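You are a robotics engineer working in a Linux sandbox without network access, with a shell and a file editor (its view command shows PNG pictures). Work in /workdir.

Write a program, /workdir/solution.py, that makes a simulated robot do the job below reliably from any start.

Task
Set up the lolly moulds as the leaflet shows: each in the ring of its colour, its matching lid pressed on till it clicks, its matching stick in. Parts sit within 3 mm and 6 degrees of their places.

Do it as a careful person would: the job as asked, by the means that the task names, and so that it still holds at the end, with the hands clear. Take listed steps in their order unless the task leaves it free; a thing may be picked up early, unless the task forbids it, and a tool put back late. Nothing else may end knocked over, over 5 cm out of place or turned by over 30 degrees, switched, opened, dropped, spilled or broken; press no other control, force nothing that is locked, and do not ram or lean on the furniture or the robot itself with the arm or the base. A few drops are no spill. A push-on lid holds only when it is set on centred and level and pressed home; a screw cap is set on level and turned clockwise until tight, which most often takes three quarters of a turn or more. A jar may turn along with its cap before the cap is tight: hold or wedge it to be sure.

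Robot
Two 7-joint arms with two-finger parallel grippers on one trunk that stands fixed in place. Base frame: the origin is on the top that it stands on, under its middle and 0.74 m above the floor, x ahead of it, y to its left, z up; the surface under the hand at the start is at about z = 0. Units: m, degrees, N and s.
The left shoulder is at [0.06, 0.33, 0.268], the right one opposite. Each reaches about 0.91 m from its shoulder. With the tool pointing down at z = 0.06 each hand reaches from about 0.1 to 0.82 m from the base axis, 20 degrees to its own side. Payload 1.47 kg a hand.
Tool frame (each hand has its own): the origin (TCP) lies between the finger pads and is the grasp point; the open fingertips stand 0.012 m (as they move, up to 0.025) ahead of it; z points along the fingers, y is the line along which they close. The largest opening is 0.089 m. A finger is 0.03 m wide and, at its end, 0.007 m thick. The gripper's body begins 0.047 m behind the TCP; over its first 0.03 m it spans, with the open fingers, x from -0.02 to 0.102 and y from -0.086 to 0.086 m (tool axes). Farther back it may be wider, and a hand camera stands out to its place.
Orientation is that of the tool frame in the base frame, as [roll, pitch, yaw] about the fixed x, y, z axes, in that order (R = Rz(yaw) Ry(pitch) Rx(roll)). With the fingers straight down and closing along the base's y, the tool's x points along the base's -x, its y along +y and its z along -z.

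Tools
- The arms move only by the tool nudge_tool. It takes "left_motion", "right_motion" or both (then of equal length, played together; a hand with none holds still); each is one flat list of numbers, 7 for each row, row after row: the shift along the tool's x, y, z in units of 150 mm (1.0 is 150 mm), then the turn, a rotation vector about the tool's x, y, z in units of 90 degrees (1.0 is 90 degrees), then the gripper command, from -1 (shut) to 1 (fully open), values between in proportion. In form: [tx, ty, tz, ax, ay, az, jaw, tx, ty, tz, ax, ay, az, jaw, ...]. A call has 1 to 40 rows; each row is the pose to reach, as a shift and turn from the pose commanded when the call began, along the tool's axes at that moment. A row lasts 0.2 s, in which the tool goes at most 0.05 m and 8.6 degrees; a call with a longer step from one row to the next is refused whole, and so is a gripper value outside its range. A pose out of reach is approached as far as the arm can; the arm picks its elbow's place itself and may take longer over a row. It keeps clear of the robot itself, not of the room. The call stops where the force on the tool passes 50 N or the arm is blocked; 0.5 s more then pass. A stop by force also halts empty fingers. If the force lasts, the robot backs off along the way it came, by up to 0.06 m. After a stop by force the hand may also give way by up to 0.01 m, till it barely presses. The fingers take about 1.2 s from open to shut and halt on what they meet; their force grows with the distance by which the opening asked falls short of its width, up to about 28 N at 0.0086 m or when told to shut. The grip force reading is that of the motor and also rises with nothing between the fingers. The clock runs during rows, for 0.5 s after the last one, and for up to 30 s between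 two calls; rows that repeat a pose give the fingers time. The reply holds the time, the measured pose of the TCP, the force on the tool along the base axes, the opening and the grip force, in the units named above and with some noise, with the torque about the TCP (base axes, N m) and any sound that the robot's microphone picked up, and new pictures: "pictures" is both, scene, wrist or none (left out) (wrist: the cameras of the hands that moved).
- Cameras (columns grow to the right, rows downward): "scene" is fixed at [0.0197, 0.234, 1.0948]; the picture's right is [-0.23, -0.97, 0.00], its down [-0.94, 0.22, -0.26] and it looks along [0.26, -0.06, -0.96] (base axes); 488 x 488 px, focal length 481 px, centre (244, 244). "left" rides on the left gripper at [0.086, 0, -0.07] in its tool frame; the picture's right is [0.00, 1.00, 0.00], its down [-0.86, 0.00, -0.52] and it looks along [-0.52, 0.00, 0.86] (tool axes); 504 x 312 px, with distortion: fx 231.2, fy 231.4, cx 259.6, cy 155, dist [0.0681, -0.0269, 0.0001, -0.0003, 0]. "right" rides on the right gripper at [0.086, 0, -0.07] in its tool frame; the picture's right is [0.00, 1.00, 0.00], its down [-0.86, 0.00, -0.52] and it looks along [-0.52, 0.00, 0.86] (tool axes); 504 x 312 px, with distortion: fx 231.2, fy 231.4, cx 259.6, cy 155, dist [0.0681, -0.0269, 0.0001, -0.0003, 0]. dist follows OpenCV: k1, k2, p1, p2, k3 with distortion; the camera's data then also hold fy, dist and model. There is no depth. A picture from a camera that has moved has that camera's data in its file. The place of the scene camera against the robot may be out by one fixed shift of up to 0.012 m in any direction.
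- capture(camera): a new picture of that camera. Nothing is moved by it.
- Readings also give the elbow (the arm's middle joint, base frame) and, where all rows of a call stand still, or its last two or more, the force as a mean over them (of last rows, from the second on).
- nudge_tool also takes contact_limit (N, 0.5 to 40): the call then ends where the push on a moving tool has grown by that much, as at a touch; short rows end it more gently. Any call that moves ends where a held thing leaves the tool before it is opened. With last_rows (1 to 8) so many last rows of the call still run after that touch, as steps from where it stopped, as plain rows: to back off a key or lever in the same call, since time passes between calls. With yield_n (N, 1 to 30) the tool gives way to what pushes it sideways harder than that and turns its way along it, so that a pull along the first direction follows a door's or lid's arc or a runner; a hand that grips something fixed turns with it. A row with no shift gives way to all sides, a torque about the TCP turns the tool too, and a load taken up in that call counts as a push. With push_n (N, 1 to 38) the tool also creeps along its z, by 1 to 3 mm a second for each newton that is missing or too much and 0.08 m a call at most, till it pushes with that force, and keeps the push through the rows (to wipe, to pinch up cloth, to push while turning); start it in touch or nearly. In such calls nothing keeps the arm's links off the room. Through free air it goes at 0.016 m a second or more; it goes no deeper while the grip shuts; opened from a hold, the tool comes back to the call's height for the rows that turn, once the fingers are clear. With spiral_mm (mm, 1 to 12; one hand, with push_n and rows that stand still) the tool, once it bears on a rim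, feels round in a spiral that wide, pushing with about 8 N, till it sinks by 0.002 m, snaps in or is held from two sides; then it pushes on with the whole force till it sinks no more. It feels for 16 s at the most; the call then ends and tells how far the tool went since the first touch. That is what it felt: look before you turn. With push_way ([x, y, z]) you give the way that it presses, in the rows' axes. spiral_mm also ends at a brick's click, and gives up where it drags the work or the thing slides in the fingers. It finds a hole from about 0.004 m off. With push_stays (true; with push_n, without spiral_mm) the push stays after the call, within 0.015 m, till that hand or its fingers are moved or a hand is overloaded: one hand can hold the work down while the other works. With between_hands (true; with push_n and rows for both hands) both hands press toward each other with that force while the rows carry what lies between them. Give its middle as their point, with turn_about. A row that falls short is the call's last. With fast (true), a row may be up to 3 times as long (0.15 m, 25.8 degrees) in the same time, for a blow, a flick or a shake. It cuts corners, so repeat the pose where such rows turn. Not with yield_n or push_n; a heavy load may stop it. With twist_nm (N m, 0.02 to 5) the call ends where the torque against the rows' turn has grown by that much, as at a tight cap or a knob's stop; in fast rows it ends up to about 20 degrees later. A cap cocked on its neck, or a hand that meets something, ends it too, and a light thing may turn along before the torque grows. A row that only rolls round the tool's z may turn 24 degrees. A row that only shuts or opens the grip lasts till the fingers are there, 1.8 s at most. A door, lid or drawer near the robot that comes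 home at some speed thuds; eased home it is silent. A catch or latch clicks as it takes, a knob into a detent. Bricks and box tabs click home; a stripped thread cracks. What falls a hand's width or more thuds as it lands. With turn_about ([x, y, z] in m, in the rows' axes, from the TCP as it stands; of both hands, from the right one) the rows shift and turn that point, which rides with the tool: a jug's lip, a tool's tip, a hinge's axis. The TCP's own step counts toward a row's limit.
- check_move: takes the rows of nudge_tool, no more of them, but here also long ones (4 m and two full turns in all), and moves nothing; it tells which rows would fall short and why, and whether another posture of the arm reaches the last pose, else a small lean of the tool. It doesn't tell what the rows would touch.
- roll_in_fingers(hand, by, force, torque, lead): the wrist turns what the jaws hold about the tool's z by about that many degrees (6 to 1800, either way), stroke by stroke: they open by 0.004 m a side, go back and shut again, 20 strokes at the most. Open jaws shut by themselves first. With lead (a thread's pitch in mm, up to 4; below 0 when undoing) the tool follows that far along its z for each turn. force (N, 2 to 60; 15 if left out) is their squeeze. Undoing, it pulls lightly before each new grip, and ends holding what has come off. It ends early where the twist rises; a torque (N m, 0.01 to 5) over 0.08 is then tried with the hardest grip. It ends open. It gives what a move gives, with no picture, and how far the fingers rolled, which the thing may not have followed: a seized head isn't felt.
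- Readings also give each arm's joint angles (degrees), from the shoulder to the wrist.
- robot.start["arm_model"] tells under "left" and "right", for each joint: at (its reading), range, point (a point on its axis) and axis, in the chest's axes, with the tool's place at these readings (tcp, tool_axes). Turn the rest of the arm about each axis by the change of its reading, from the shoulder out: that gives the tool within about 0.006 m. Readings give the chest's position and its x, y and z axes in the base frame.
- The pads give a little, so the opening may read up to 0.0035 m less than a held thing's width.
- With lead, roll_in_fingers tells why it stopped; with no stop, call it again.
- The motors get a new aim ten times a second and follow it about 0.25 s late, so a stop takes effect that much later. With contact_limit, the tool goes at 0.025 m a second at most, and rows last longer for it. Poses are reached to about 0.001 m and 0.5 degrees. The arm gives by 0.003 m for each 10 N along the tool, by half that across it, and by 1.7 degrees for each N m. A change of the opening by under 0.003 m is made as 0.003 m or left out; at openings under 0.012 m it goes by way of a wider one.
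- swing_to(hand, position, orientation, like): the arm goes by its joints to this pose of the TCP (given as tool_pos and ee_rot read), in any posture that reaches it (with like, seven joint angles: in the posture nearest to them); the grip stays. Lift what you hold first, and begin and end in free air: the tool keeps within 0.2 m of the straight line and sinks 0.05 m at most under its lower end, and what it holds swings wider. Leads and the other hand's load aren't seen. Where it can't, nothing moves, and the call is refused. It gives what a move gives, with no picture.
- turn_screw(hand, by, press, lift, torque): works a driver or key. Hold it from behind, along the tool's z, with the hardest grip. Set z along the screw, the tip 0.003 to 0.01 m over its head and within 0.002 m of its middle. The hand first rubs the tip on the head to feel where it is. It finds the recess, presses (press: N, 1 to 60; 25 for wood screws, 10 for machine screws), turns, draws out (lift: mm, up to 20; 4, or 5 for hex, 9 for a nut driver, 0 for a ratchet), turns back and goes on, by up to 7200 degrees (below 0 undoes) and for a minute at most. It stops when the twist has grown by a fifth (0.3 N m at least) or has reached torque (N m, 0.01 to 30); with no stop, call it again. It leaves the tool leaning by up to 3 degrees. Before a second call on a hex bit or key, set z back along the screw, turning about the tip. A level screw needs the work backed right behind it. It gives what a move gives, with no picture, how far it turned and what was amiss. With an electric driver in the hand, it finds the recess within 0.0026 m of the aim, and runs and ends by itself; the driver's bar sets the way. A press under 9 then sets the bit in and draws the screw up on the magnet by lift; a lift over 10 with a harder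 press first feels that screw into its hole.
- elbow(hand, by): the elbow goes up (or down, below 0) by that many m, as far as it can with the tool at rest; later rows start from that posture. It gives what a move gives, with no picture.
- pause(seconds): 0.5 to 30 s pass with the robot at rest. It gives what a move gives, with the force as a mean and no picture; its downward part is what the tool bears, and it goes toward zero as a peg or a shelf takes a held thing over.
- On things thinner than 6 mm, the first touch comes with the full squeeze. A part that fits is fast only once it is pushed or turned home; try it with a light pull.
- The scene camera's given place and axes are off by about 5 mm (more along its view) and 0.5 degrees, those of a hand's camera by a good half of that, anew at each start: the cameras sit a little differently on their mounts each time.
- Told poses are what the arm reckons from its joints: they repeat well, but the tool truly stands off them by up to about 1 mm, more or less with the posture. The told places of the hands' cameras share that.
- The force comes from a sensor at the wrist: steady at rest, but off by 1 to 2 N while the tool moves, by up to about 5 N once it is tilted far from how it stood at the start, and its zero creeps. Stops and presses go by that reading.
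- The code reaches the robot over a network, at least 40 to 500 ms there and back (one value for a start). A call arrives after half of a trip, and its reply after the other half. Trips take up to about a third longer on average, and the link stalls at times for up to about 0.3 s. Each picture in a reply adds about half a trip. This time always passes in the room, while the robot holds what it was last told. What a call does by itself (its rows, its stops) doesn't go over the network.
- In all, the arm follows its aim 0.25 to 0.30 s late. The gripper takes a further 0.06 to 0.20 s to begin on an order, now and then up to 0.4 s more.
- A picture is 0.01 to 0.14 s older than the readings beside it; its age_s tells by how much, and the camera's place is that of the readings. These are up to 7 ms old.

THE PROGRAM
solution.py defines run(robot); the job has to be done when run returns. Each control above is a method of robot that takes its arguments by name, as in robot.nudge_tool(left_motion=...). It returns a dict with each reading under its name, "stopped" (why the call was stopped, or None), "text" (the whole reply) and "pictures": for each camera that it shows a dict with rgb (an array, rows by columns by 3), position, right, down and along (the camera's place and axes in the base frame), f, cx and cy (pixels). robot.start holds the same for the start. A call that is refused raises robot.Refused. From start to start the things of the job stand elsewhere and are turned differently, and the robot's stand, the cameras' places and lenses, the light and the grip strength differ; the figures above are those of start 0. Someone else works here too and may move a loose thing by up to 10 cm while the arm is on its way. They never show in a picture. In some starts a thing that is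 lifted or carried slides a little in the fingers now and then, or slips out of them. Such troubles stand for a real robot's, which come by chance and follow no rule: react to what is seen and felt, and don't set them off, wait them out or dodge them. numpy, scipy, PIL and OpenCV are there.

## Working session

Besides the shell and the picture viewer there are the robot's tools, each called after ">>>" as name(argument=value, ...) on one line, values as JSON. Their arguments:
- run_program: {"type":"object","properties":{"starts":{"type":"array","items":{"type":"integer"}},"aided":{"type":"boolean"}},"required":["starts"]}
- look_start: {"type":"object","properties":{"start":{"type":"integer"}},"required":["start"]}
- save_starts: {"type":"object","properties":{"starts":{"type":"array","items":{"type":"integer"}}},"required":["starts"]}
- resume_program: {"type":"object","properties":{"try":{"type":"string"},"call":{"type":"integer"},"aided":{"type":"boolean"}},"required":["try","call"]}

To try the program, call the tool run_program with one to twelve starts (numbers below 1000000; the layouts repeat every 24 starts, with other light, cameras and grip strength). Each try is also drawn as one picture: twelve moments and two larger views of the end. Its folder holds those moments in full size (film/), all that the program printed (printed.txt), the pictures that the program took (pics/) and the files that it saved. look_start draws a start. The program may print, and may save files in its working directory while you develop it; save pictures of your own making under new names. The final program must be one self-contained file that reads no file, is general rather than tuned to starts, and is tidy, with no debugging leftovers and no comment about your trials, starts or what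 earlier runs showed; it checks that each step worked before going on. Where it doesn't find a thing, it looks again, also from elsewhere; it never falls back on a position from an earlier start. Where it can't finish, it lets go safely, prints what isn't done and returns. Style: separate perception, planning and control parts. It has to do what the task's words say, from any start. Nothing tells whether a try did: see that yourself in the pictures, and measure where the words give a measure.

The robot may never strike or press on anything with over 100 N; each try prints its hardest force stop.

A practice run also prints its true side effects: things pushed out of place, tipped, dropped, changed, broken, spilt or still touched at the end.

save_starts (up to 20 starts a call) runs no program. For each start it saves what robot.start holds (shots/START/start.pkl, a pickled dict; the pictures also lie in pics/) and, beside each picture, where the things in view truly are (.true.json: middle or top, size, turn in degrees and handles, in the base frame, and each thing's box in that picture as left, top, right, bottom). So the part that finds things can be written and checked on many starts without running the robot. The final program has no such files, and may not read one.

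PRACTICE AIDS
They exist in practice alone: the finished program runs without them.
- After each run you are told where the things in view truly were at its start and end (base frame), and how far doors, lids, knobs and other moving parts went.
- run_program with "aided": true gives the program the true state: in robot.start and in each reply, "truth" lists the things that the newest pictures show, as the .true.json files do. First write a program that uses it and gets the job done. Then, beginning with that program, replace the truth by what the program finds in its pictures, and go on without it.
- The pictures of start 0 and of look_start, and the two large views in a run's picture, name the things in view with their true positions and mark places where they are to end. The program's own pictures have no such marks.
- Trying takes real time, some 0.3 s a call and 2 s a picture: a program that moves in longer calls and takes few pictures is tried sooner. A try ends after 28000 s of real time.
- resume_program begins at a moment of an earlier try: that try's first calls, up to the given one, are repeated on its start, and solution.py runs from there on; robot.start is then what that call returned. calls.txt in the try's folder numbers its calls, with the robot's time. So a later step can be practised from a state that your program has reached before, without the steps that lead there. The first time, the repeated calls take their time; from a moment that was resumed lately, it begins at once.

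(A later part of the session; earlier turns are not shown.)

```bash
cd /workdir && cat src/20_perception.py
```

```text
# ======================================================================================
# Perception: finding the things in the hand cameras' pictures
# ======================================================================================

TABLE_TINT = np.array([1.06, 1.01, 0.93])
# For each colour: how far the hue may lie under and over its own, and the saturations at which
# patches are cut out. Glare pales the colours, and the wooden holder is a pale orange.
COLOUR_LIMITS = {"red": (24, 11, (0.25, 0.42)), "orange": (12, 11, (0.33, 0.5, 0.64)),
                 "yellow": (12, 22, (0.33, 0.5)), "green": (42, 42, (0.17, 0.32)),
                 "blue": (28, 25, (0.22, 0.4)), "purple": (30, 38, (0.17, 0.3))}
MAP_CELL = 0.005
MAP_X, MAP_Y = np.arange(0.0, 0.85, MAP_CELL), np.arange(-0.9, 0.9, MAP_CELL)
ON_TABLE = np.array([[1, 0, 0, 0, 0, 0], [0, 1, 0, 0, 0, 0]]) * 0.02
TURNING_ON_TABLE = np.vstack([ON_TABLE, [0, 0, 0, 0, 0, 0.2]])
IN_FINGERS = np.diag([0.003, 0.0005, 0.003, 0.01, 0.06, 0.0])[:5]

Edges = namedtuple("Edges", "points pulls misses expected")
NO_EDGES = Edges(np.zeros((0, 3)), np.zeros((0, 3)), np.zeros(0), 0)
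Fit = namedtuple("Fit", "bodies support count")


class Camera:
    """What is learnt about a hand camera: its colour cast and how it truly sits on its mount."""

    def __init__(self, picture):
        pixels = picture["rgb"][:180].reshape(-1, 3).astype(float)
        bright = pixels.max(1)
        plain = pixels[(pixels.min(1) > 0.66 * bright) & (bright > 70)]
        table = np.median(plain, 0) if len(plain) > 1000 else TABLE_TINT
        self.gains = TABLE_TINT * table.mean() / table
        self.shift = np.zeros(3)
        self.twist = np.zeros(3)
        self.calibrated = False


class View:
    """One picture, sorted into the six colours, with the places that the robot hides."""

    def __init__(self, picture, camera, tool, opening, robot_spheres):
        self.camera, self.tool = camera, tool
        self.told_position = np.array(picture["position"], float)
        self.told_axes = Rotation.from_matrix(
            np.column_stack([picture["right"], picture["down"], picture["along"]])).as_matrix()
        self.focal = np.array([picture["f"], picture.get("fy", picture["f"])])
        self.centre = np.array([picture["cx"], picture["cy"]])
        self.distortion = np.array(picture.get("dist", np.zeros(5)), float)
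        self.size = np.array(picture["rgb"].shape[1::-1])
        self.recalibrate()
        self.rgb = cv2.GaussianBlur((picture["rgb"] * camera.gains).astype(np.float32), (0, 0), 0.7)
        self.strengths = colour_strengths(self.rgb)
        self.hidden = self._hidden(opening, robot_spheres)

    def recalibrate(self):
        self.position = self.told_position + self.told_axes @ self.camera.shift
        self.axes = self.told_axes @ turn(self.camera.twist)

    def project(self, points):
        local = (points - self.position) @ self.axes
        flat = local[..., :2] / np.maximum(local[..., 2:], 1e-3)
        x, y = flat[..., 0], flat[..., 1]
        k1, k2, p1, p2, k3 = self.distortion
        r2 = np.minimum(x * x + y * y, 2.2)
        tangential = np.stack([2 * p1 * x * y + p2 * (r2 + 2 * x * x), p1 * (r2 + 2 * y * y) + 2 * p2 * x * y], -1)
        bent = flat * (1 + r2 * (k1 + r2 * (k2 + r2 * k3)))[..., None] + np.clip(tangential, -0.01, 0.01)
        return np.clip(bent * self.focal + self.centre, -4000, 4000)

    def at_height(self, pixel, height):
        """The point at that height which a pixel shows, or None if it looks too flat or upward."""
        matrix = np.array([[self.focal[0], 0, self.centre[0]], [0, self.focal[1], self.centre[1]], [0, 0, 1]])
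        flat = cv2.undistortPoints(np.array([[pixel]], float), matrix, self.distortion)[0, 0]
        ray = unit(self.axes @ np.append(flat, 1))
        if ray[2] > -0.25 or height > self.position[2] - 0.03:
            return None
        return self.position + ray * (height - self.position[2]) / ray[2]

    def faces(self, points):
        return (points - self.position) @ self.axes[:, 2] > 0.04

    def frames(self, body):
        """Whether some of the body may be in the picture."""
        return self.faces(body.middle) and (np.abs(self.project(body.middle) - self.centre) < self.centre + 25).all()

    def sample(self, image, pixels):
        pixels = np.atleast_3d(pixels.T).T.astype(np.float32)
        return cv2.remap(image, pixels[..., 0], pixels[..., 1], cv2.INTER_LINEAR, borderMode=cv2.BORDER_REPLICATE)

    def shows(self, pixels, hidden=None):
        """Which pixels lie in the picture and are not hidden."""
        hidden = self.hidden if hidden is None else hidden
        inside = ((pixels > 3) & (pixels < self.size - 4)).all(-1)
        whole = np.clip(np.round(pixels).astype(int), 0, self.size - 1)
        return inside & (hidden[whole[..., 1], whole[..., 0]] == 0)

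    def paint(self, canvas, points, value=1, grow=0):
        """Fills the convex outline of some points."""
        hull = cv2.convexHull(np.round(self.project(points) * 16).astype(np.int32))
        cv2.fillConvexPoly(canvas, hull, value, cv2.LINE_8, 4)
        if grow:
            cv2.polylines(canvas, [hull], True, value, 2 * grow, cv2.LINE_8, 4)

    def silhouette(self, body):
        canvas = np.zeros_like(self.hidden)
        for rim in body.rims(24):
            self.paint(canvas, rim)
        if body.shape is RING:
            self.paint(canvas, body.foot + (body.rims(24)[0] - body.foot) * RING_HOLE / RING.pieces[0][0][1], 0)
        return canvas

    def hidden_by(self, bodies):
        canvas = self.hidden.copy()
        for body in bodies:
            if self.faces(body.middle):
                for rim in body.rims(16):
                    self.paint(canvas, rim, grow=3)
        return canvas

    def hidden_for(self, body, world):
        """Where the body's outline cannot show: behind nearer things, or against its own colour."""
        ray = body.middle - self.position
        covers = []
        for other in world.bodies.values():
            to_other = other.middle - self.position
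            in_line = np.linalg.norm(np.cross(to_other, unit(ray))) < 0.12
            if in_line and other.key != body.key and (other.colour == body.colour or to_other @ to_other < ray @ ray):
                covers.append(other)
        canvas = self.hidden_by(covers)
        for box in world.furniture():
            if (body.middle[2] < box.half[2] - 0.005
                    and box_distance(beads(body.middle, self.position, 0.02), box).min() < 0.025):
                corners = np.array([(x, y, z) for x in (-1, 1) for y in (-1, 1) for z in (0, 1)]) * box.half
                self.paint(canvas, box.frame.position + corners @ box.frame.axes.T, grow=2)
        return canvas

    def _hidden(self, opening, robot_spheres):
        canvas = np.zeros(self.size[::-1], np.uint8)
        tip, half = fingertip_reach(opening), opening / 2
        outline = ((0, 0.008), (0.03, 0.013), (0.042, 0.024), (0.06, 0.04), (0.075, 0.042))
        for side in (1, -1):
            for pair in zip(outline, outline[1:]):
                corners = np.array([(x, side * (half + y), tip - back)
                                    for back, thick in pair for x in (-0.016, 0.016) for y in (0, thick)])
                self.paint(canvas, self.tool.position + corners @ self.tool.axes.T,
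                           grow=3 if self.camera.calibrated else 12)
        ball = unit(np.array([p for p in np.ndindex(3, 3, 3) if p != (1, 1, 1)]) - 1.0)
        for *centre, radius in robot_spheres:
            if (centre - self.position) @ self.axes[:, 2] > radius + 0.01:
                self.paint(canvas, centre + 1.1 * radius * ball)
        return canvas


def colour_strengths(rgb):
    """For each colour, the saturation of the pixels that have its hue."""
    hue, saturation, value = cv2.split(cv2.cvtColor(rgb / 255, cv2.COLOR_RGB2HSV))
    saturation *= np.minimum(1, value / 0.1)
    strengths = {}
    for colour, (under, over, _) in COLOUR_LIMITS.items():
        off = (hue - HUES[colour] + 180) % 360 - 180
        strengths[colour] = saturation * np.clip(0.5 + np.minimum(off + under, over - off) / 4, 0, 1)
    return strengths


def outline(view, body):
    """Points on the body's silhouette, about two pixels apart, with their outward normals."""
    rims = body.rims()
    flats = [view.project(rim).astype(np.float32) for rim in rims]
    hulls = [cv2.convexHull(flat, returnPoints=False)[:, 0] for flat in flats]
    points, normals = [], []
    for piece, (rim, flat, hull) in enumerate(zip(rims, flats, hulls)):
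        loop = np.append(hull, hull[0])
        sides = np.diff(flat[loop], axis=0)
        along = np.append(0, np.cumsum(np.linalg.norm(sides, axis=1) + 1e-6))
        marks = np.arange(0, along[-1], max(2.0, along[-1] / 160))
        spots = np.column_stack([np.interp(marks, along, rim[loop, k]) for k in range(3)])
        side = sides[np.searchsorted(along, marks, side="right") - 1]
        outward = unit(side[:, ::-1] * [1, -1] + 1e-9)
        pixels = view.project(spots)
        outward *= np.sign(((pixels - flat[hull].mean(0)) * outward).sum(1))[:, None]
        free = np.ones(len(spots), bool)
        for other in set(range(len(rims))) - {piece}:
            free &= [cv2.pointPolygonTest(flats[other][hulls[other]], tuple(pixel), True) < -1.5 for pixel in pixels]
        points.append(spots[free])
        normals.append(outward[free])
    return np.vstack(points), np.vstack(normals)


def trace(view, body, reach, hidden):
    """Looks up to `reach` pixels across the body's expected outline for the edge of its colour.

    Gives the outline's points with an edge, how a shift of each moves its pixel across the outline,
    the edges' distances in pixels, and the number of points that should have been in sight.
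    """
    points, normals = outline(view, body)
    pixels = view.project(points)
    seen = view.shows(pixels, hidden) & view.shows(pixels + 2 * normals, hidden)
    if not seen.any():
        return NO_EDGES
    points, normals, pixels = points[seen], normals[seen], pixels[seen]
    steps = np.arange(-reach - 3, reach + 3.1, 0.5)
    sums = np.cumsum(view.sample(view.strengths[body.colour], pixels[:, None] + steps[:, None] * normals[:, None]), 1)
    falls = (2 * sums[:, 6:-6] - sums[:, :-12] - sums[:, 12:]) / 6
    offsets = steps[6:-6] + 0.25
    best = np.argmax(np.minimum(falls, 0.2 + 0.3 * falls) - 0.08 * np.abs(offsets) / reach, 1)
    coarse = offsets[best]
    near = np.arange(-2.5, 2.6, 0.5)
    colours = view.sample(view.rgb, pixels[:, None] + (coarse[:, None] + near)[..., None] * normals[:, None])
    chroma = colours - colours.mean(2, keepdims=True)
    contrast = chroma[:, :2].mean(1) - chroma[:, -2:].mean(1)
    slope = -np.diff(np.einsum("nsc,nc->ns", chroma, contrast), axis=1)
    weights = np.maximum(slope - 0.4 * slope.max(1, keepdims=True), 0) + 1e-9
    misses = coarse + weights @ (near[:-1] + 0.25) / weights.sum(1)
    good = ((falls[np.arange(len(best)), best] > 0.11) & (np.linalg.norm(contrast, axis=1) > 7)
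            & view.shows(pixels + misses[:, None] * normals, hidden))
    moved = view.project(points[:, None] + 1e-5 * np.eye(3)) - pixels[:, None]
    pulls = np.einsum("nkp,np->nk", moved, normals) / 1e-5
    return Edges(points[good], pulls[good], misses[good], len(points))


def robust_step(design, misses, so_far, scale):
    """Solves design @ step = misses, with outliers faded out and unit priors on so_far + step."""
    step = np.zeros(design.shape[1])
    for _ in range(6):
        weighted = design.T / (1 + ((misses - design @ step) / scale) ** 2) / 0.7 ** 2
        step = np.linalg.solve(weighted @ design + np.eye(len(step)), weighted @ misses - so_far)
    return step


def twist_rows(edges, pivot):
    return np.hstack([edges.pulls, np.cross(edges.points - pivot, edges.pulls)])


def twisted(bodies, twist, pivot):
    axes = turn(twist[3:])
    return [body.carried(Pose(pivot + twist[:3] - axes @ pivot, axes)) for body in bodies]


def sight_lines(views, bodies, world):
    """For each picture that may show one of the bodies: the view, the body's index and what hides it."""
    return [(view, index, view.hidden_for(body, world))
            for view in views for index, body in enumerate(bodies) if view.frames(body)]


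def trace_all(lines, bodies, reach):
    found = [NO_EDGES] + [trace(view, bodies[index], reach, hidden) for view, index, hidden in lines]
    return Edges(*(np.concatenate(column) for column in list(zip(*found))[:3]), sum(e.expected for e in found))


def refine(views, bodies, freedoms, world, reaches=(14, 7, 3, 2), pivot=None):
    """Moves bodies, as one, so that their outlines fit the pictures.

    Each row of freedoms is a shift and a turn about the pivot, of the size that is likely.
    The support is the share of the outline in sight that has an edge on it.
    """
    pivot = np.mean([body.middle for body in bodies], 0) if pivot is None else pivot
    lines = sight_lines(views, bodies, world)
    amounts = np.zeros(len(freedoms) + 1)
    fitted, support, count = bodies, 0.0, 0
    for reach in reaches:
        edges = trace_all(lines, fitted, reach)
        if len(edges.misses) < 8:
            return Fit(bodies, 0.0, 0)
        swell = np.full(len(edges.misses), 0.15)
        design = np.column_stack([twist_rows(edges, pivot + amounts[:-1] @ freedoms[:, :3]) @ freedoms.T, swell])
        misses = edges.misses - swell * amounts[-1]
        step = robust_step(design, misses, amounts, reach / 4)
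        amounts += step
        fitted = twisted(bodies, amounts[:-1] @ freedoms, pivot)
        count = int((np.abs(misses - design @ step) < 1.0).sum())
        support = count / edges.expected
    return Fit(fitted, support, count)


def calibrate(camera, views, world):
    """Finds how the camera sits on its mount, and where things stand, from pictures at several turns of the hand."""
    spread = np.array([0.004] * 3 + [0.008] * 3)
    groups = [world.stand()] + [[part] for part in world.loose()]
    lines = [[sight_lines([view], group, world) for view in views] for group in groups]
    for reach in (10, 5, 3, 2):
        design, misses = [], []
        pivots = [np.mean([body.middle for body in group], 0) for group in groups]
        for index, group in enumerate(groups):
            for view, seen in zip(views, lines[index]):
                edges = trace_all(seen, group, reach)
                rows = np.zeros((len(edges.misses), 7 + 3 * len(groups)))
                mount = twist_rows(edges, view.position).reshape(-1, 3) @ view.told_axes
                rows[:, :6], rows[:, 6] = -spread * mount.reshape(-1, 6), 0.3
                rows[:, 7 + 3 * index:10 + 3 * index] = twist_rows(edges, pivots[index]) @ TURNING_ON_TABLE.T
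                design.append(rows)
                misses.append(edges.misses)
        design, misses = np.vstack(design), np.concatenate(misses)
        so_far = np.zeros(design.shape[1])
        so_far[:6] = np.append(camera.shift, camera.twist) / spread
        step = robust_step(design, misses, so_far, reach / 4)
        camera.shift, camera.twist = np.split((so_far + step)[:6] * spread, 2)
        groups = [twisted(group, amounts @ TURNING_ON_TABLE, pivot)
                  for group, amounts, pivot in zip(groups, step[7:].reshape(-1, 3), pivots)]
        for view in views:
            view.recalibrate()
    world.put(*(body for group in groups for body in group))
    camera.calibrated = (np.abs(misses - design @ step) < 0.7).sum() > 300
    log('calib', camera.calibrated, len(misses), (np.abs(misses - design @ step) < 0.7).mean().round(2), (camera.shift * 1000).round(1), np.degrees(camera.twist).round(2), 'swell', round(step[6] * 0.3, 2))  # DEV


def blobs(view, colour, hidden):
    """The patches of one colour, each as a mask with its middle."""
    found = []
    for level in COLOUR_LIMITS[colour][2]:
        mask = np.uint8((view.strengths[colour] > level) & (hidden == 0))
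        mask = cv2.morphologyEx(mask, cv2.MORPH_OPEN, np.ones((3, 3), np.uint8))
        count, labels, stats, middles = cv2.connectedComponentsWithStats(mask)
        found += [(labels == k, middles[k]) for k in range(1, count) if stats[k, cv2.CC_STAT_AREA] >= 40]
    return found


def match_blob(view, blob, middle, body, hidden):
    """Slides a body over the table until its silhouette lies on a patch; gives it with their overlap."""
    height = body.middle[2]
    target = view.at_height(middle, height)
    if target is None:
        return body, 0.0
    body = body.placed(body.foot + target - body.middle, body.axis)
    sight = hidden == 0
    for _ in range(3):
        moments = cv2.moments(view.silhouette(body) & sight, True)
        if not 0.4 < blob.sum() / (moments["m00"] + 1) < 2.0:
            return body, 0.0
        now = view.at_height(np.array([moments["m10"], moments["m01"]]) / moments["m00"], height)
        if now is None:
            return body, 0.0
        body = body.placed(body.foot + target - now, body.axis)
    shown = (view.silhouette(body) > 0) & sight
    in_sight = view.shows(view.project(np.vstack(body.rims(12))), hidden).mean()
    return body, (shown & blob).sum() / (shown | blob).sum() * min(1.0, 0.4 + 0.75 * in_sight)


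def resting(name, colour):
    """The thing as it stands before the job, somewhere on the table, as far as it can be seen."""
    return Body(SHOWN_AT_FIRST[name], colour, REST_HEIGHT[name] * UP)


def colour_share(view, body, world):
    """The share of the body's silhouette that has its colour, or None if it is mostly out of sight."""
    if not view.frames(body):
        return None
    hidden = view.hidden_for(body, world)
    if view.shows(view.project(np.vstack(body.rims(12))), hidden).mean() < 0.7:
        return None
    shown = (view.silhouette(body) > 0) & (hidden == 0)
    return (view.strengths[body.colour][shown] > COLOUR_LIMITS[body.colour][2][0]).mean() if shown.sum() > 60 else None


def on_table(view, body, world):
    """Whether something seen there can be a thing on the table, rather than a drawing in the leaflet."""
    x, y, _ = body.middle
    return -0.1 < x < 0.78 and abs(y) < 0.9 and world.leaflet_distance(beads(view.position, body.middle, 0.01)).min() > 0


def find(views, models, world):
    """Where one of the models (poses of one thing) is borne out best by all the pictures, or None."""
    colour, sightings = models[0].colour, []
    for index, view in enumerate(views):
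        hidden = view.hidden_by([body for body in world.bodies.values() if body.colour == colour])
        for blob, middle in blobs(view, colour, hidden):
            for model in models:
                body, overlap = match_blob(view, blob, middle, model, hidden)
                if overlap > 0.55 and on_table(view, body, world):
                    sightings.append((overlap, index, body))
    best, most = None, 0.2
    for own, _, body in sightings:
        evidence = 0.01 * own
        for index, view in enumerate(views):
            overlaps = [overlap for overlap, where, other in sightings if where == index
                        and np.linalg.norm(other.middle - body.middle) < 0.015 and other.axis @ body.axis > 0.9]
            if overlaps:
                evidence += max(overlaps) - 0.55
            else:
                share = colour_share(view, body, world)
                evidence -= 0.12 if share is not None and share < 0.3 else 0.0
        if evidence > most:
            best, most = body, evidence
    return best


def stand_rings(sighted):
    """Snaps six sighted rings to the stand's grid; None if they do not form it."""
    if any(ring is None for ring in sighted):
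        return None
    frame = row_frame([ring.foot for ring in sighted])
    local = (np.array([ring.foot for ring in sighted]) - frame.position) @ frame.axes
    grid = np.column_stack([np.round(local[:, 0] / RING_PITCH) * RING_PITCH,
                            np.sign(local[:, 1]) * RING_PITCH / 2, np.full(len(local), STAND_SIZE[2])])
    if np.abs(grid - local).max() > 0.012 or len(set(map(tuple, grid))) < len(sighted):
        return None
    return [ring.placed(frame.position + frame.axes @ spot) for ring, spot in zip(sighted, grid)]



def take_stock(views, world):
    """Looks in the pictures for all that is missing."""
    if not world.rings():
        world.put(*stand_rings([find(views, [resting("ring", colour)], world) for colour in COLOURS]) or ())
    for name, colour in world.missing():
        body = find(views, [resting(name, colour)], world) if name != "ring" else None
        if body is not None:
            world.put(body)
            log('found', name, colour, (body.foot * 1000).round(), len(views))  # DEV
    world.slots.update((body.colour, body.foot) for body in world.loose() if body.shape is STICK_HEAD)


def review(view, world, held):
    """Forgets the loose parts that the picture shows to have gone from their places."""
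    for part in world.loose():
        share = colour_share(view, part, world) if part.key != held else None
        if share is not None and share < 0.35:
            log('gone', part.key, (part.foot * 1000).round(), round(share, 2))  # DEV
            del world.bodies[part.key]


def table_map(views):
    """A grid on the table's plane: near 1 where a picture shows bare table, 0 where all show something
    else, and NaN out of sight. The table has a warmer tint than the wall, the floor and the leaflet.
    """
    grid = np.stack(np.meshgrid(MAP_X, MAP_Y, 0.0, indexing="ij"), -1)[:, :, 0]
    cells = np.full(grid.shape[:2], np.nan)
    for view in views:
        pixels = view.project(grid)
        rgb = view.sample(cv2.GaussianBlur(view.rgb, (0, 0), 1.5), pixels)
        warmth = (rgb[..., 0] + rgb[..., 1] - 2 * rgb[..., 2]) / (rgb.sum(-1) + 1)
        in_sight = view.shows(pixels) & view.faces(grid)
        warmth = cv2.morphologyEx(np.where(in_sight & (warmth < 0.2), warmth, -1), cv2.MORPH_OPEN, np.ones((5, 5)))
        middle = warmth[np.ix_((MAP_X > 0.15) & (MAP_X < 0.5), np.abs(MAP_Y) < 0.42)]
        if (middle > -1).sum() > 500:
            bare = np.clip(1 + (warmth - np.percentile(middle[middle > -1], 65)) / 0.045, 0, 1)
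            cells = np.fmax(cells, np.where(in_sight, bare, np.nan))
    return cells


def measure_room(views, world):
    """Places the wall at the table's right edge, and the leaflet where it covers the table."""
    cells = table_map(views)
    table = (cells[(MAP_X > 0.1) & (MAP_X < 0.7)] > 0.5).sum(0) > 15
    world.wall = MAP_Y[~table & (MAP_Y < -0.3)].max(initial=MAP_Y[0])
    along = np.linspace(-1, 1, 21) * (LEAFLET_WIDTH / 2 - 0.005)
    inside = [(depth, y) for depth in (0.005, 0.015) for y in along]
    inside += [(depth, y) for depth in (0.07, 0.1, 0.13) for y in along[4:-4]]
    outside = [(depth, y) for depth in (-0.005, -0.015) for y in along]
    outside += [(depth, side * (LEAFLET_WIDTH / 2 + 0.012)) for depth in (0.0, 0.01, 0.02) for side in (1, -1)]
    best = 0.4
    for yaw in np.radians(np.arange(-20, 21, 2)):
        kernel = np.zeros((121, 121), np.float32)
        for points, sign in ((outside, 1), (inside, -1)):
            spots = np.round(np.array(points) @ about(2, yaw)[:2, :2].T / MAP_CELL).astype(int) + 60
            np.add.at(kernel, tuple(spots.T), sign / len(points))
        scores = cv2.filter2D(np.nan_to_num(cells, nan=0.5), -1, kernel) * ((MAP_X > 0.35) & (MAP_X < 0.68))[:, None]
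        row, column = np.unravel_index(scores.argmax(), scores.shape)
        if scores.max() > best:
            best = scores.max()
            world.leaflet = Pose(np.array([MAP_X[row], MAP_Y[column], 0.0]), about(2, yaw))
            world.leaflet_width = LEAFLET_WIDTH + 0.02
    log('room', round(world.wall, 3), world.leaflet.position.round(3), round(np.degrees(np.arcsin(world.leaflet.axes[1, 0]))), round(float(best), 2))  # DEV
```

```bash
cd /workdir && cat src/30_planning.py src/40_control.py
```

```text
# ======================================================================================
# Planning: clear postures, strokes and routes
# ======================================================================================

PARK = np.radians([70, 0, -60, 60, 0, 120, 0])
JOINT_LEVERS = np.array([0.6, 0.6, 0.4, 0.45, 0.25, 0.25, 0.12])
JOINT_COSTS = np.array([0.3, 0.3, 0.3, 0.3, 0.3, 0.3, 0.12])
ROBOT_MARGIN = 0.008
ROOM_MARGIN = 0.012
LEAST_GAP = 0.002
ROUTE_MARGIN = 0.012
HEADINGS = np.radians(np.arange(0, 360, 15))
PLAY = 0.018
CARRY_HEIGHT = 0.145
STAND_BACK = {"mould": 0.0, "lid": 0.03, "stick": 0.015}
WRISTS = (0, 1, -1)

# A grasp: how high on the part's axis the fingertips end, how wide the part is there, how far the
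# tool is tilted against the axis, and whether the part can be seated when held so.
Grasp = namedtuple("Grasp", "tip width tilt seats")
TILTS = np.radians([20, -20, 35, -35])
GRASPS = {"mould": [Grasp(0.056, 0.042, 0.0, True)] + [Grasp(0.056, 0.042, tilt, False) for tilt in TILTS],
          "lid": [Grasp(0.0147, 0.016, 0.0, True)] + [Grasp(0.0075, 0.048, tilt, False) for tilt in (0.0, *TILTS)],
          "stick": [Grasp(0.072, 0.013, 0.0, True)] + [Grasp(0.077, 0.013, tilt, True) for tilt in TILTS]}
Plan = namedtuple("Plan", "cost hand grasp wrist")

# A stroke is a straight or bent way of the tool between a work pose and a pose over it.
Stroke = namedtuple("Stroke", "cost work top posture")


def body_distance(points, body):
    """The distance to a body whose pieces are taken as cylinders."""
    along = (points - body.foot) @ body.axis
    across = np.sqrt(np.maximum(((points - body.foot) ** 2).sum(-1) - along ** 2, 0))
    gaps = [np.maximum(across - max(radius for _, radius in piece),
                       np.maximum(piece[0][0] - along, along - piece[-1][0])) for piece in body.shape.pieces]
    return np.min(gaps, 0)


def sphere_gaps(centres, radii, others, other_radii):
    """For each row of spheres, the least gap to the other spheres."""
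    squares = ((centres ** 2).sum(-1)[..., None] + (others ** 2).sum(-1)[..., None, :]
               - 2 * centres @ np.swapaxes(others, -1, -2))
    return (np.sqrt(np.maximum(squares, 0)) - radii[:, None] - other_radii).min((-1, -2))


class Space:
    """The room as one arm meets it, with a given opening of its hand and perhaps a load."""

    def __init__(self, world, arm, other_arm, opening, load=None, skip=(), margin=0.0):
        self.world, self.arm, self.margin = world, arm, margin
        self.robot = np.vstack([other_arm, MAST])
        self.gripper = hand_spheres(opening)
        self.laden = self.gripper if load is None else np.vstack([self.gripper, load.spheres()])
        self.boxes = world.furniture()
        self.bodies = [body for key, body in world.bodies.items() if key not in skip and body.shape is not RING]

    def thing_distance(self, points):
        """The distance from points to the table and the things on it."""
        distance = np.minimum(points[..., 2], 0.12)
        low = points[..., 2] < 0.22
        if low.any():
            gaps = [box_distance(points[low], box) for box in self.boxes]
            gaps += [body_distance(points[low], body) for body in self.bodies]
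            distance[low] = np.min(gaps + [distance[low]], 0)
        return distance

    def room_distance(self, points):
        return np.minimum(self.world.leaflet_distance(points), points[..., 1] - self.world.wall)

    def _gaps(self, centres, radii):
        plate = box_distance(centres, MAST_PLATE)
        return np.min([(self.thing_distance(centres) - radii).min(-1) - self.margin,
                       (self.room_distance(centres) - radii).min(-1) - ROOM_MARGIN,
                       (plate - radii).min(-1) - ROBOT_MARGIN,
                       sphere_gaps(centres, radii, self.robot[:, :3], self.robot[:, 3]) - ROBOT_MARGIN], 0)

    def hand_gaps(self, positions, axes, laden=False):
        spheres = self.laden if laden else self.gripper
        return self._gaps(positions[:, None] + spheres[:, :3] @ axes.transpose(0, 2, 1), spheres[:, 3])

    def arm_gaps(self, postures):
        """How far the arm's links stay from the room, and its far links and hand from its near ones."""
        arm = self.arm
        centres = arm.link_centres(postures)
        positions, axes = arm.tools(postures)
        hand = positions[:, None] + self.gripper[:, :3] @ axes.transpose(0, 2, 1)
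        moving, near, far = arm.links > 1, arm.links < 3, arm.links > 4
        return np.min([self._gaps(centres[:, moving], arm.radii[moving]),
                       sphere_gaps(centres[:, far], arm.radii[far], centres[:, near], arm.radii[near]) - ROBOT_MARGIN,
                       sphere_gaps(hand, self.gripper[:, 3], centres[:, ~far], arm.radii[~far]) - ROBOT_MARGIN], 0)

    def gaps(self, postures):
        return np.minimum(self.arm_gaps(postures), self.hand_gaps(*self.arm.tools(postures), laden=True))

    def posture_costs(self, postures, present):
        """Favours an upright elbow, a straight wrist, room in the joints and little travel."""
        swivel = np.abs(postures[:, 2] * np.sin(postures[:, 1])) + 0.5 * np.abs(postures[:, 4])
        cramped = np.maximum(0, 1 - self.arm.room_in_joints(postures) / np.radians(25)) ** 2
        return swivel + 2 * cramped + 0.5 * np.abs(postures - present) @ JOINT_COSTS

    def strokes(self, poses, ways, present, wrist=0):
        """The feasible strokes to some work poses with one family of the wrist, best first.

        For each pose, ways lists shifts from it, in order, up to the top of the stroke.
        """
        positions = np.array([pose.position for pose in poses])
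        axes = np.array([pose.axes for pose in poses])
        ways = np.array(ways, float)
        corners = np.concatenate([np.zeros_like(ways[:, :1]), ways], 1)
        shifts = np.concatenate([np.linspace(a, b, 4)[1:] for a, b in
                                 zip(corners.transpose(1, 0, 2), ways.transpose(1, 0, 2))])
        hand_gaps = np.min([self.hand_gaps(positions + shift, axes) for shift in [0.0, *shifts]], 0)
        usable = np.flatnonzero(hand_gaps > LEAST_GAP)
        if not len(usable):
            return []
        postures, owners = self.arm.solutions(positions[usable], axes[usable])
        kept = wrist_family(postures) == wrist
        postures, owners = postures[kept], usable[owners[kept]]
        costs = crowding(hand_gaps, 0.025)[owners] + self.posture_costs(postures, present)
        order = np.argsort(costs)
        found = []
        for batch in np.array_split(order, max(1, len(order) // 200)):
            if len(found) >= 30 or not len(batch):
                break
            gaps = self.arm_gaps(postures[batch])
            batch, gaps = batch[gaps > LEAST_GAP], gaps[gaps > LEAST_GAP]
            if not len(batch):
                continue
            rising, which = postures[batch], owners[batch]
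            for shift in shifts:
                rising, missed = self.arm.follow(rising, positions[which] + shift[which], axes[which])
                sound = (missed < 5e-4) & (self.arm.room_in_joints(rising) > np.radians(3)) & (rising[:, 3] > 0.62)
                gaps = np.where(sound, np.minimum(gaps, self.arm_gaps(rising)), -1)
            found += [Stroke(costs[k] + crowding(gap, 0.03), poses[owner], poses[owner].shifted(ways[owner, -1]), posture)
                      for k, gap, owner, posture in zip(batch, gaps, which, rising) if gap > LEAST_GAP]
        return sorted(found, key=lambda stroke: stroke.cost)

    def route(self, start, goal):
        """Postures that lead from one posture to another by clear joint moves, or None."""
        nodes = np.array([start, goal])
        node_gaps = self.gaps(nodes)
        if self._clear(start, goal, node_gaps):
            return [goal]
        vias = self._vias(start, goal)
        via_gaps = self.gaps(vias)
        keep = via_gaps > min(LEAST_GAP, node_gaps.max())
        keep &= np.isin(wrist_family(vias), wrist_family(nodes))
        nodes, node_gaps = np.vstack([nodes, vias[keep]]), np.append(node_gaps, via_gaps[keep])
        lengths = np.linalg.norm((nodes[:, None] - nodes) * JOINT_LEVERS, axis=2) + 0.15
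        queue, reached = [(0.0, 0.0, 0, ())], set()
        for _ in range(2500):
            if not queue:
                break
            _, gone, node, trail = heapq.heappop(queue)
            if node in reached or trail and not self._clear(nodes[trail[-1]], nodes[node],
                                                            node_gaps[[trail[-1], node]]):
                continue
            if node == 1:
                return [nodes[k] for k in trail[1:]] + [goal]
            reached.add(node)
            for other in set(range(len(nodes))) - reached:
                so_far = gone + lengths[node, other]
                heapq.heappush(queue, (so_far + (other != 1) * lengths[other, 1], so_far, other, trail + (node,)))
        return None

    def _clear(self, start, goal, end_gaps):
        """Whether a joint move keeps its distance; near an end it may be as close as that end is."""
        length = np.abs(goal - start) @ JOINT_LEVERS
        shares = np.linspace(0, 1, int(length / 0.025) + 3)[1:-1]
        needed = np.min([np.full(len(shares), LEAST_GAP), end_gaps[0] - 0.001 + 0.05 * shares * length,
                         end_gaps[1] - 0.001 + 0.05 * (1 - shares) * length], 0)
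        postures = start + shares[:, None] * (goal - start)
        return all((self.gaps(postures[k::3]) >= needed[k::3]).all() for k in range(min(3, len(shares))))

    def _vias(self, start, goal):
        """Postures near the direct move, with the hand raised or drawn aside, and some over the table."""
        shares = np.array([0, 0.25, 0.5, 0.75, 1])
        offsets = np.array([(0, 0, 0.04), (0, 0, 0.1), (0, 0, 0.22), (0.08, 0, 0.03), (0.16, 0, 0.1), (0.3, 0, 0.12),
                            (-0.1, 0, 0.08), (0.05, 0.12, 0.08), (0.05, -0.12, 0.08)])
        postures = np.repeat(start + shares[:, None] * (goal - start), len(offsets), 0)
        positions, axes = self.arm.tools(postures)
        postures, _ = self.arm.follow(postures, positions + np.tile(offsets, (len(shares), 1)), axes, rounds=8)
        general = np.radians([(heading + twist, lean, -twist, bend, 0, 180 - lean - bend, 0)
                              for heading in (-45, 15, 60) for twist in (0, 45) for lean, bend in ((0, 90), (-15, 125))])
        general[:, 6] = (start[6] + goal[6]) / 2
        postures = np.vstack([postures, general, PARK])
        return postures[self.arm.room_in_joints(postures) > np.radians(2)]

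    def pieces(self, start, goal):
        """Splits a joint move until the tool keeps near the straight line of each piece."""
        shares = np.linspace(0, 1, 9)[:, None]
        positions = self.arm.tools(start + shares * (goal - start))[0]
        astray = np.linalg.norm(positions - positions[0] - shares * (positions[-1] - positions[0]), axis=1).max()
        if astray < 0.15 and positions[:, 2].min() > positions[[0, -1], 2].min() - 0.03:
            return [goal]
        middle = (start + goal) / 2
        return self.pieces(start, middle) + self.pieces(middle, goal)


def crowding(gaps, wanted):
    return 3 * np.clip(1 - gaps / wanted, 0, None) ** 2


def downward(heading):
    """Tool axes with the fingers straight down and the camera on the side away from the heading."""
    return about(2, heading) @ np.diag([-1.0, 1.0, -1.0])


def grasp_pose(part, grasp, heading):
    """The tool's pose for a grasp, turned by the heading about the part's axis."""
    axes = shortest_turn(UP, part.axis) @ downward(heading) @ about(1, grasp.tilt)
    contact = np.array([-0.008 * np.sign(grasp.tilt), 0, fingertip_reach(grasp.width)])
    return Pose(part.at(grasp.tip) - axes @ contact, axes)


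def aligned(axes, load, target):
    """The tool's pose, with axes near the given ones, that brings its load to the target."""
    axes = shortest_turn(axes @ load.axis, target.axis) @ axes
    return Pose(target.foot - axes @ load.foot, axes)


class Planner:
    """Chooses hands, grasps and strokes. It counts on the idle arm being parked."""

    def __init__(self, world, arms, posture_of):
        self.world, self.arms, self.posture_of = world, arms, posture_of

    def space(self, hand, opening, skip=()):
        idle = self.arms[other(hand)].spheres(PARK, FULL_OPENING)
        return Space(self.world, self.arms[hand], idle, opening, skip=skip)

    def picks(self, hand, part, grasp, wrist):
        poses = [grasp_pose(part, grasp, heading) for heading in HEADINGS]
        ways = np.tile((CARRY_HEIGHT - part.foot[2]) * UP, (len(poses), 1, 1))
        return self.space(hand, grasp.width + PLAY, {part.key}).strokes(poses, ways, self.posture_of(hand), wrist)

    def placings(self, hand, load, grasp, wrist, target):
        """Strokes that set the load down. At their top the hand stands back, so that the camera sees past the load."""
        level = aligned(downward(0.0), load, target).axes
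        poses = [aligned(about(2, heading) @ level, load, target) for heading in HEADINGS]
        ways = [[approach_height(target) * UP,
                 (CARRY_HEIGHT - target.foot[2]) * UP + STAND_BACK[load.name] * unit(np.cross(pose.axes[:, 1], UP))]
                for pose in poses]
        skip = {load.key, (SEATED_ON[load.name], load.colour)}
        return self.space(hand, grasp.width + PLAY, skip).strokes(poses, ways, self.posture_of(hand), wrist)

    def direct(self, part, active=None):
        """The best plan to pick a part and seat it with one hand, or None. A laden wrist cannot roll over."""
        seat = self.world.seat(part)
        for grasp in (grasp for grasp in GRASPS[part.name] if grasp.seats):
            plans = []
            for wrist in WRISTS:
                for hand in HANDS:
                    picks = self.picks(hand, part, grasp, wrist)
                    placings = picks and self.placings(hand, part.carried(picks[0].work.inverse()), grasp, wrist, seat)
                    if placings:
                        plans.append(Plan(picks[0].cost + placings[0].cost + 0.8 * (hand != active), hand, grasp, wrist))
                if plans and min(plans).cost < 5:
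                    break
            if plans:
                return min(plans)
        return None

    def stopover(self, hand, load, grasp, wrist):
        """A free place where this hand can stand its load, and from where it can be seated; or None."""
        if load.name == "stick":
            return None
        space = self.space(hand, 0.0, {load.key})
        spots = np.array([(x, y, 0.0) for x in np.arange(0.2, 0.53, 0.03) for y in np.arange(-0.45, 0.46, 0.03)])
        things = [box_distance(spots, box) for box in space.boxes] + [space.room_distance(spots)]
        room = np.min(things + [np.linalg.norm((spots - body.middle)[:, :2], axis=1) - 0.024 for body in space.bodies], 0)
        scores = np.minimum(room, 0.08) - 0.1 * np.linalg.norm(spots - [0.35, 0, 0], axis=1)
        for _ in range(12):
            best = np.argmax(np.where(room > 0.042, scores, -np.inf))
            target = load.placed(spots[best])
            if room[best] > 0.042 and self.placings(hand, load, grasp, wrist, target) and self.direct(target):
                return target
            room[np.linalg.norm(spots - spots[best], axis=1) < 0.07] = 0
        return None

    def choose(self, part, active):
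        """A plan that seats the part, or else brings it to a stopover; None if there is neither."""
        plan = self.direct(part, active)
        if plan is not None:
            return plan
        for grasp in GRASPS[part.name]:
            plans = [Plan(stroke.cost, hand, grasp, wrist) for hand in HANDS for wrist in WRISTS
                     for stroke in self.picks(hand, part, grasp, wrist)[:1]]
            load = part.carried(grasp_pose(part, grasp, 0.0).inverse())
            for plan in sorted(plans):
                if self.stopover(plan.hand, load, grasp, plan.wrist) is not None:
                    return plan
        return None


def approach_height(target):
    """How far over the target a load still hangs free of its seat."""
    return (MOUTH_HEIGHT[target.name] - target.foot[2] if target.foot[2] > 0 else 0.004) + 0.008


# ======================================================================================
# Control: the robot's calls
# ======================================================================================

ROW_SHIFT, ROW_TURN = 0.15, np.pi / 2
STEP_SHIFT, STEP_TURN = 0.035, np.radians(7.5)
TOUCH_STEP, TOUCH_FORCE = 0.004, 4.0


class Setback(Exception):
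    """A step did not go as planned; the job takes stock and tries again."""


class Control:
    """Sends moves and keeps the latest readings, and the opening that each hand was last told."""

    def __init__(self, robot):
        self.robot = robot
        self.reading = robot.start
        self.jaws = {hand: FULL_OPENING for hand in HANDS}

    def tool(self, hand):
        return Pose(np.array(self.reading[hand + "_tool_pos"], float),
                    Rotation.from_euler("xyz", self.reading[hand + "_ee_rot"], degrees=True).as_matrix())

    def posture(self, hand):
        return np.radians(self.reading[hand + "_joint angles"])

    def opening(self, hand):
        return self.reading[hand + "_gripper_width"]

    def stopped(self):
        return self.reading["stopped"]

    def heard(self, *sounds):
        return any(sound in str(self.reading.get("heard", "")) for sound in sounds)

    def picture(self, hand):
        """The hand camera's picture that came with the last reply, else a new one."""
        pictures, self.reading = self.reading["pictures"], {**self.reading, "pictures": {}}
        return pictures[hand] if hand in pictures else self.robot.capture(camera=hand)["pictures"][hand]

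    def swing(self, hand, pose, posture):
        """A joint move; False if it was refused."""
        angles = Rotation.from_matrix(pose.axes).as_euler("xyz", degrees=True)
        try:
            self.reading = self.robot.swing_to(hand=hand, position=pose.position.tolist(),
                                               orientation=angles.tolist(), like=np.degrees(posture).tolist())
        except self.robot.Refused:
            return False
        if self.stopped():
            raise Setback(self.stopped())
        return True

    def glide(self, hand, *poses, look=False):
        """Moves the tool through free air, in straight lines through some poses."""
        rows = self._rows(hand, poses, STEP_SHIFT)
        self._nudge(hand, rows + rows[-1:] * look, **{"pictures": "wrist"} if look else {})
        log('glide err', ((self.tool(hand).position - poses[-1].position) * 1000).round(1), np.degrees(Rotation.from_matrix(self.tool(hand).axes @ poses[-1].axes.T).as_rotvec()).round(1))  # DEV
        if self.stopped() or np.linalg.norm(self.tool(hand).position - poses[-1].position) > 0.008:
            raise Setback(self.stopped() or "a move fell short")

    def feel(self, hand, *poses):
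        """Moves the tool slowly through some poses, and stops at a touch."""
        self._nudge(hand, self._rows(hand, poses, TOUCH_STEP), contact_limit=TOUCH_FORCE)
        log('feel err', ((self.tool(hand).position - poses[-1].position) * 1000).round(1), np.degrees(Rotation.from_matrix(self.tool(hand).axes @ poses[-1].axes.T).as_rotvec()).round(1))  # DEV

    def grip(self, hand, opening):
        """Drives the fingers to an opening, waits for them and gives the opening that they came to."""
        if opening != self.jaws[hand]:
            self.jaws[hand] = opening
            self._nudge(hand, [np.zeros(6)])
        return self.opening(hand)

    def push(self, hand, force, **options):
        """Presses downward with that force, from a touch."""
        way = self.tool(hand).axes.T @ -UP
        if way[2] < 0.99:
            options["push_way"] = way.tolist()
        self._nudge(hand, [np.zeros(6)] * 5, push_n=force, **options)

    def _rows(self, hand, poses, step):
        start = self.tool(hand)
        rows = [np.zeros(6)]
        for pose in poses:
            row = np.append((pose.position - start.position) @ start.axes,
                            Rotation.from_matrix(start.axes.T @ pose.axes).as_rotvec())
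            change = row - rows[-1]
            count = int(max(np.linalg.norm(change[:3]) / step, np.linalg.norm(change[3:]) / STEP_TURN)) + 1
            rows += list(np.linspace(rows[-1], row, min(count, 30) + 1)[1:])
        return rows[1:]

    def _nudge(self, hand, rows, **options):
        jaw = np.clip(2 * self.jaws[hand] / FULL_OPENING - 1, -1, 1)
        motion = [float(value) for row in rows for value in (*row[:3] / ROW_SHIFT, *row[3:] / ROW_TURN, jaw)]
        try:
            self.reading = self.robot.nudge_tool(**{hand + "_motion": motion}, **options)
        except self.robot.Refused as refusal:
            raise Setback(f"a move was refused: {refusal}")
```

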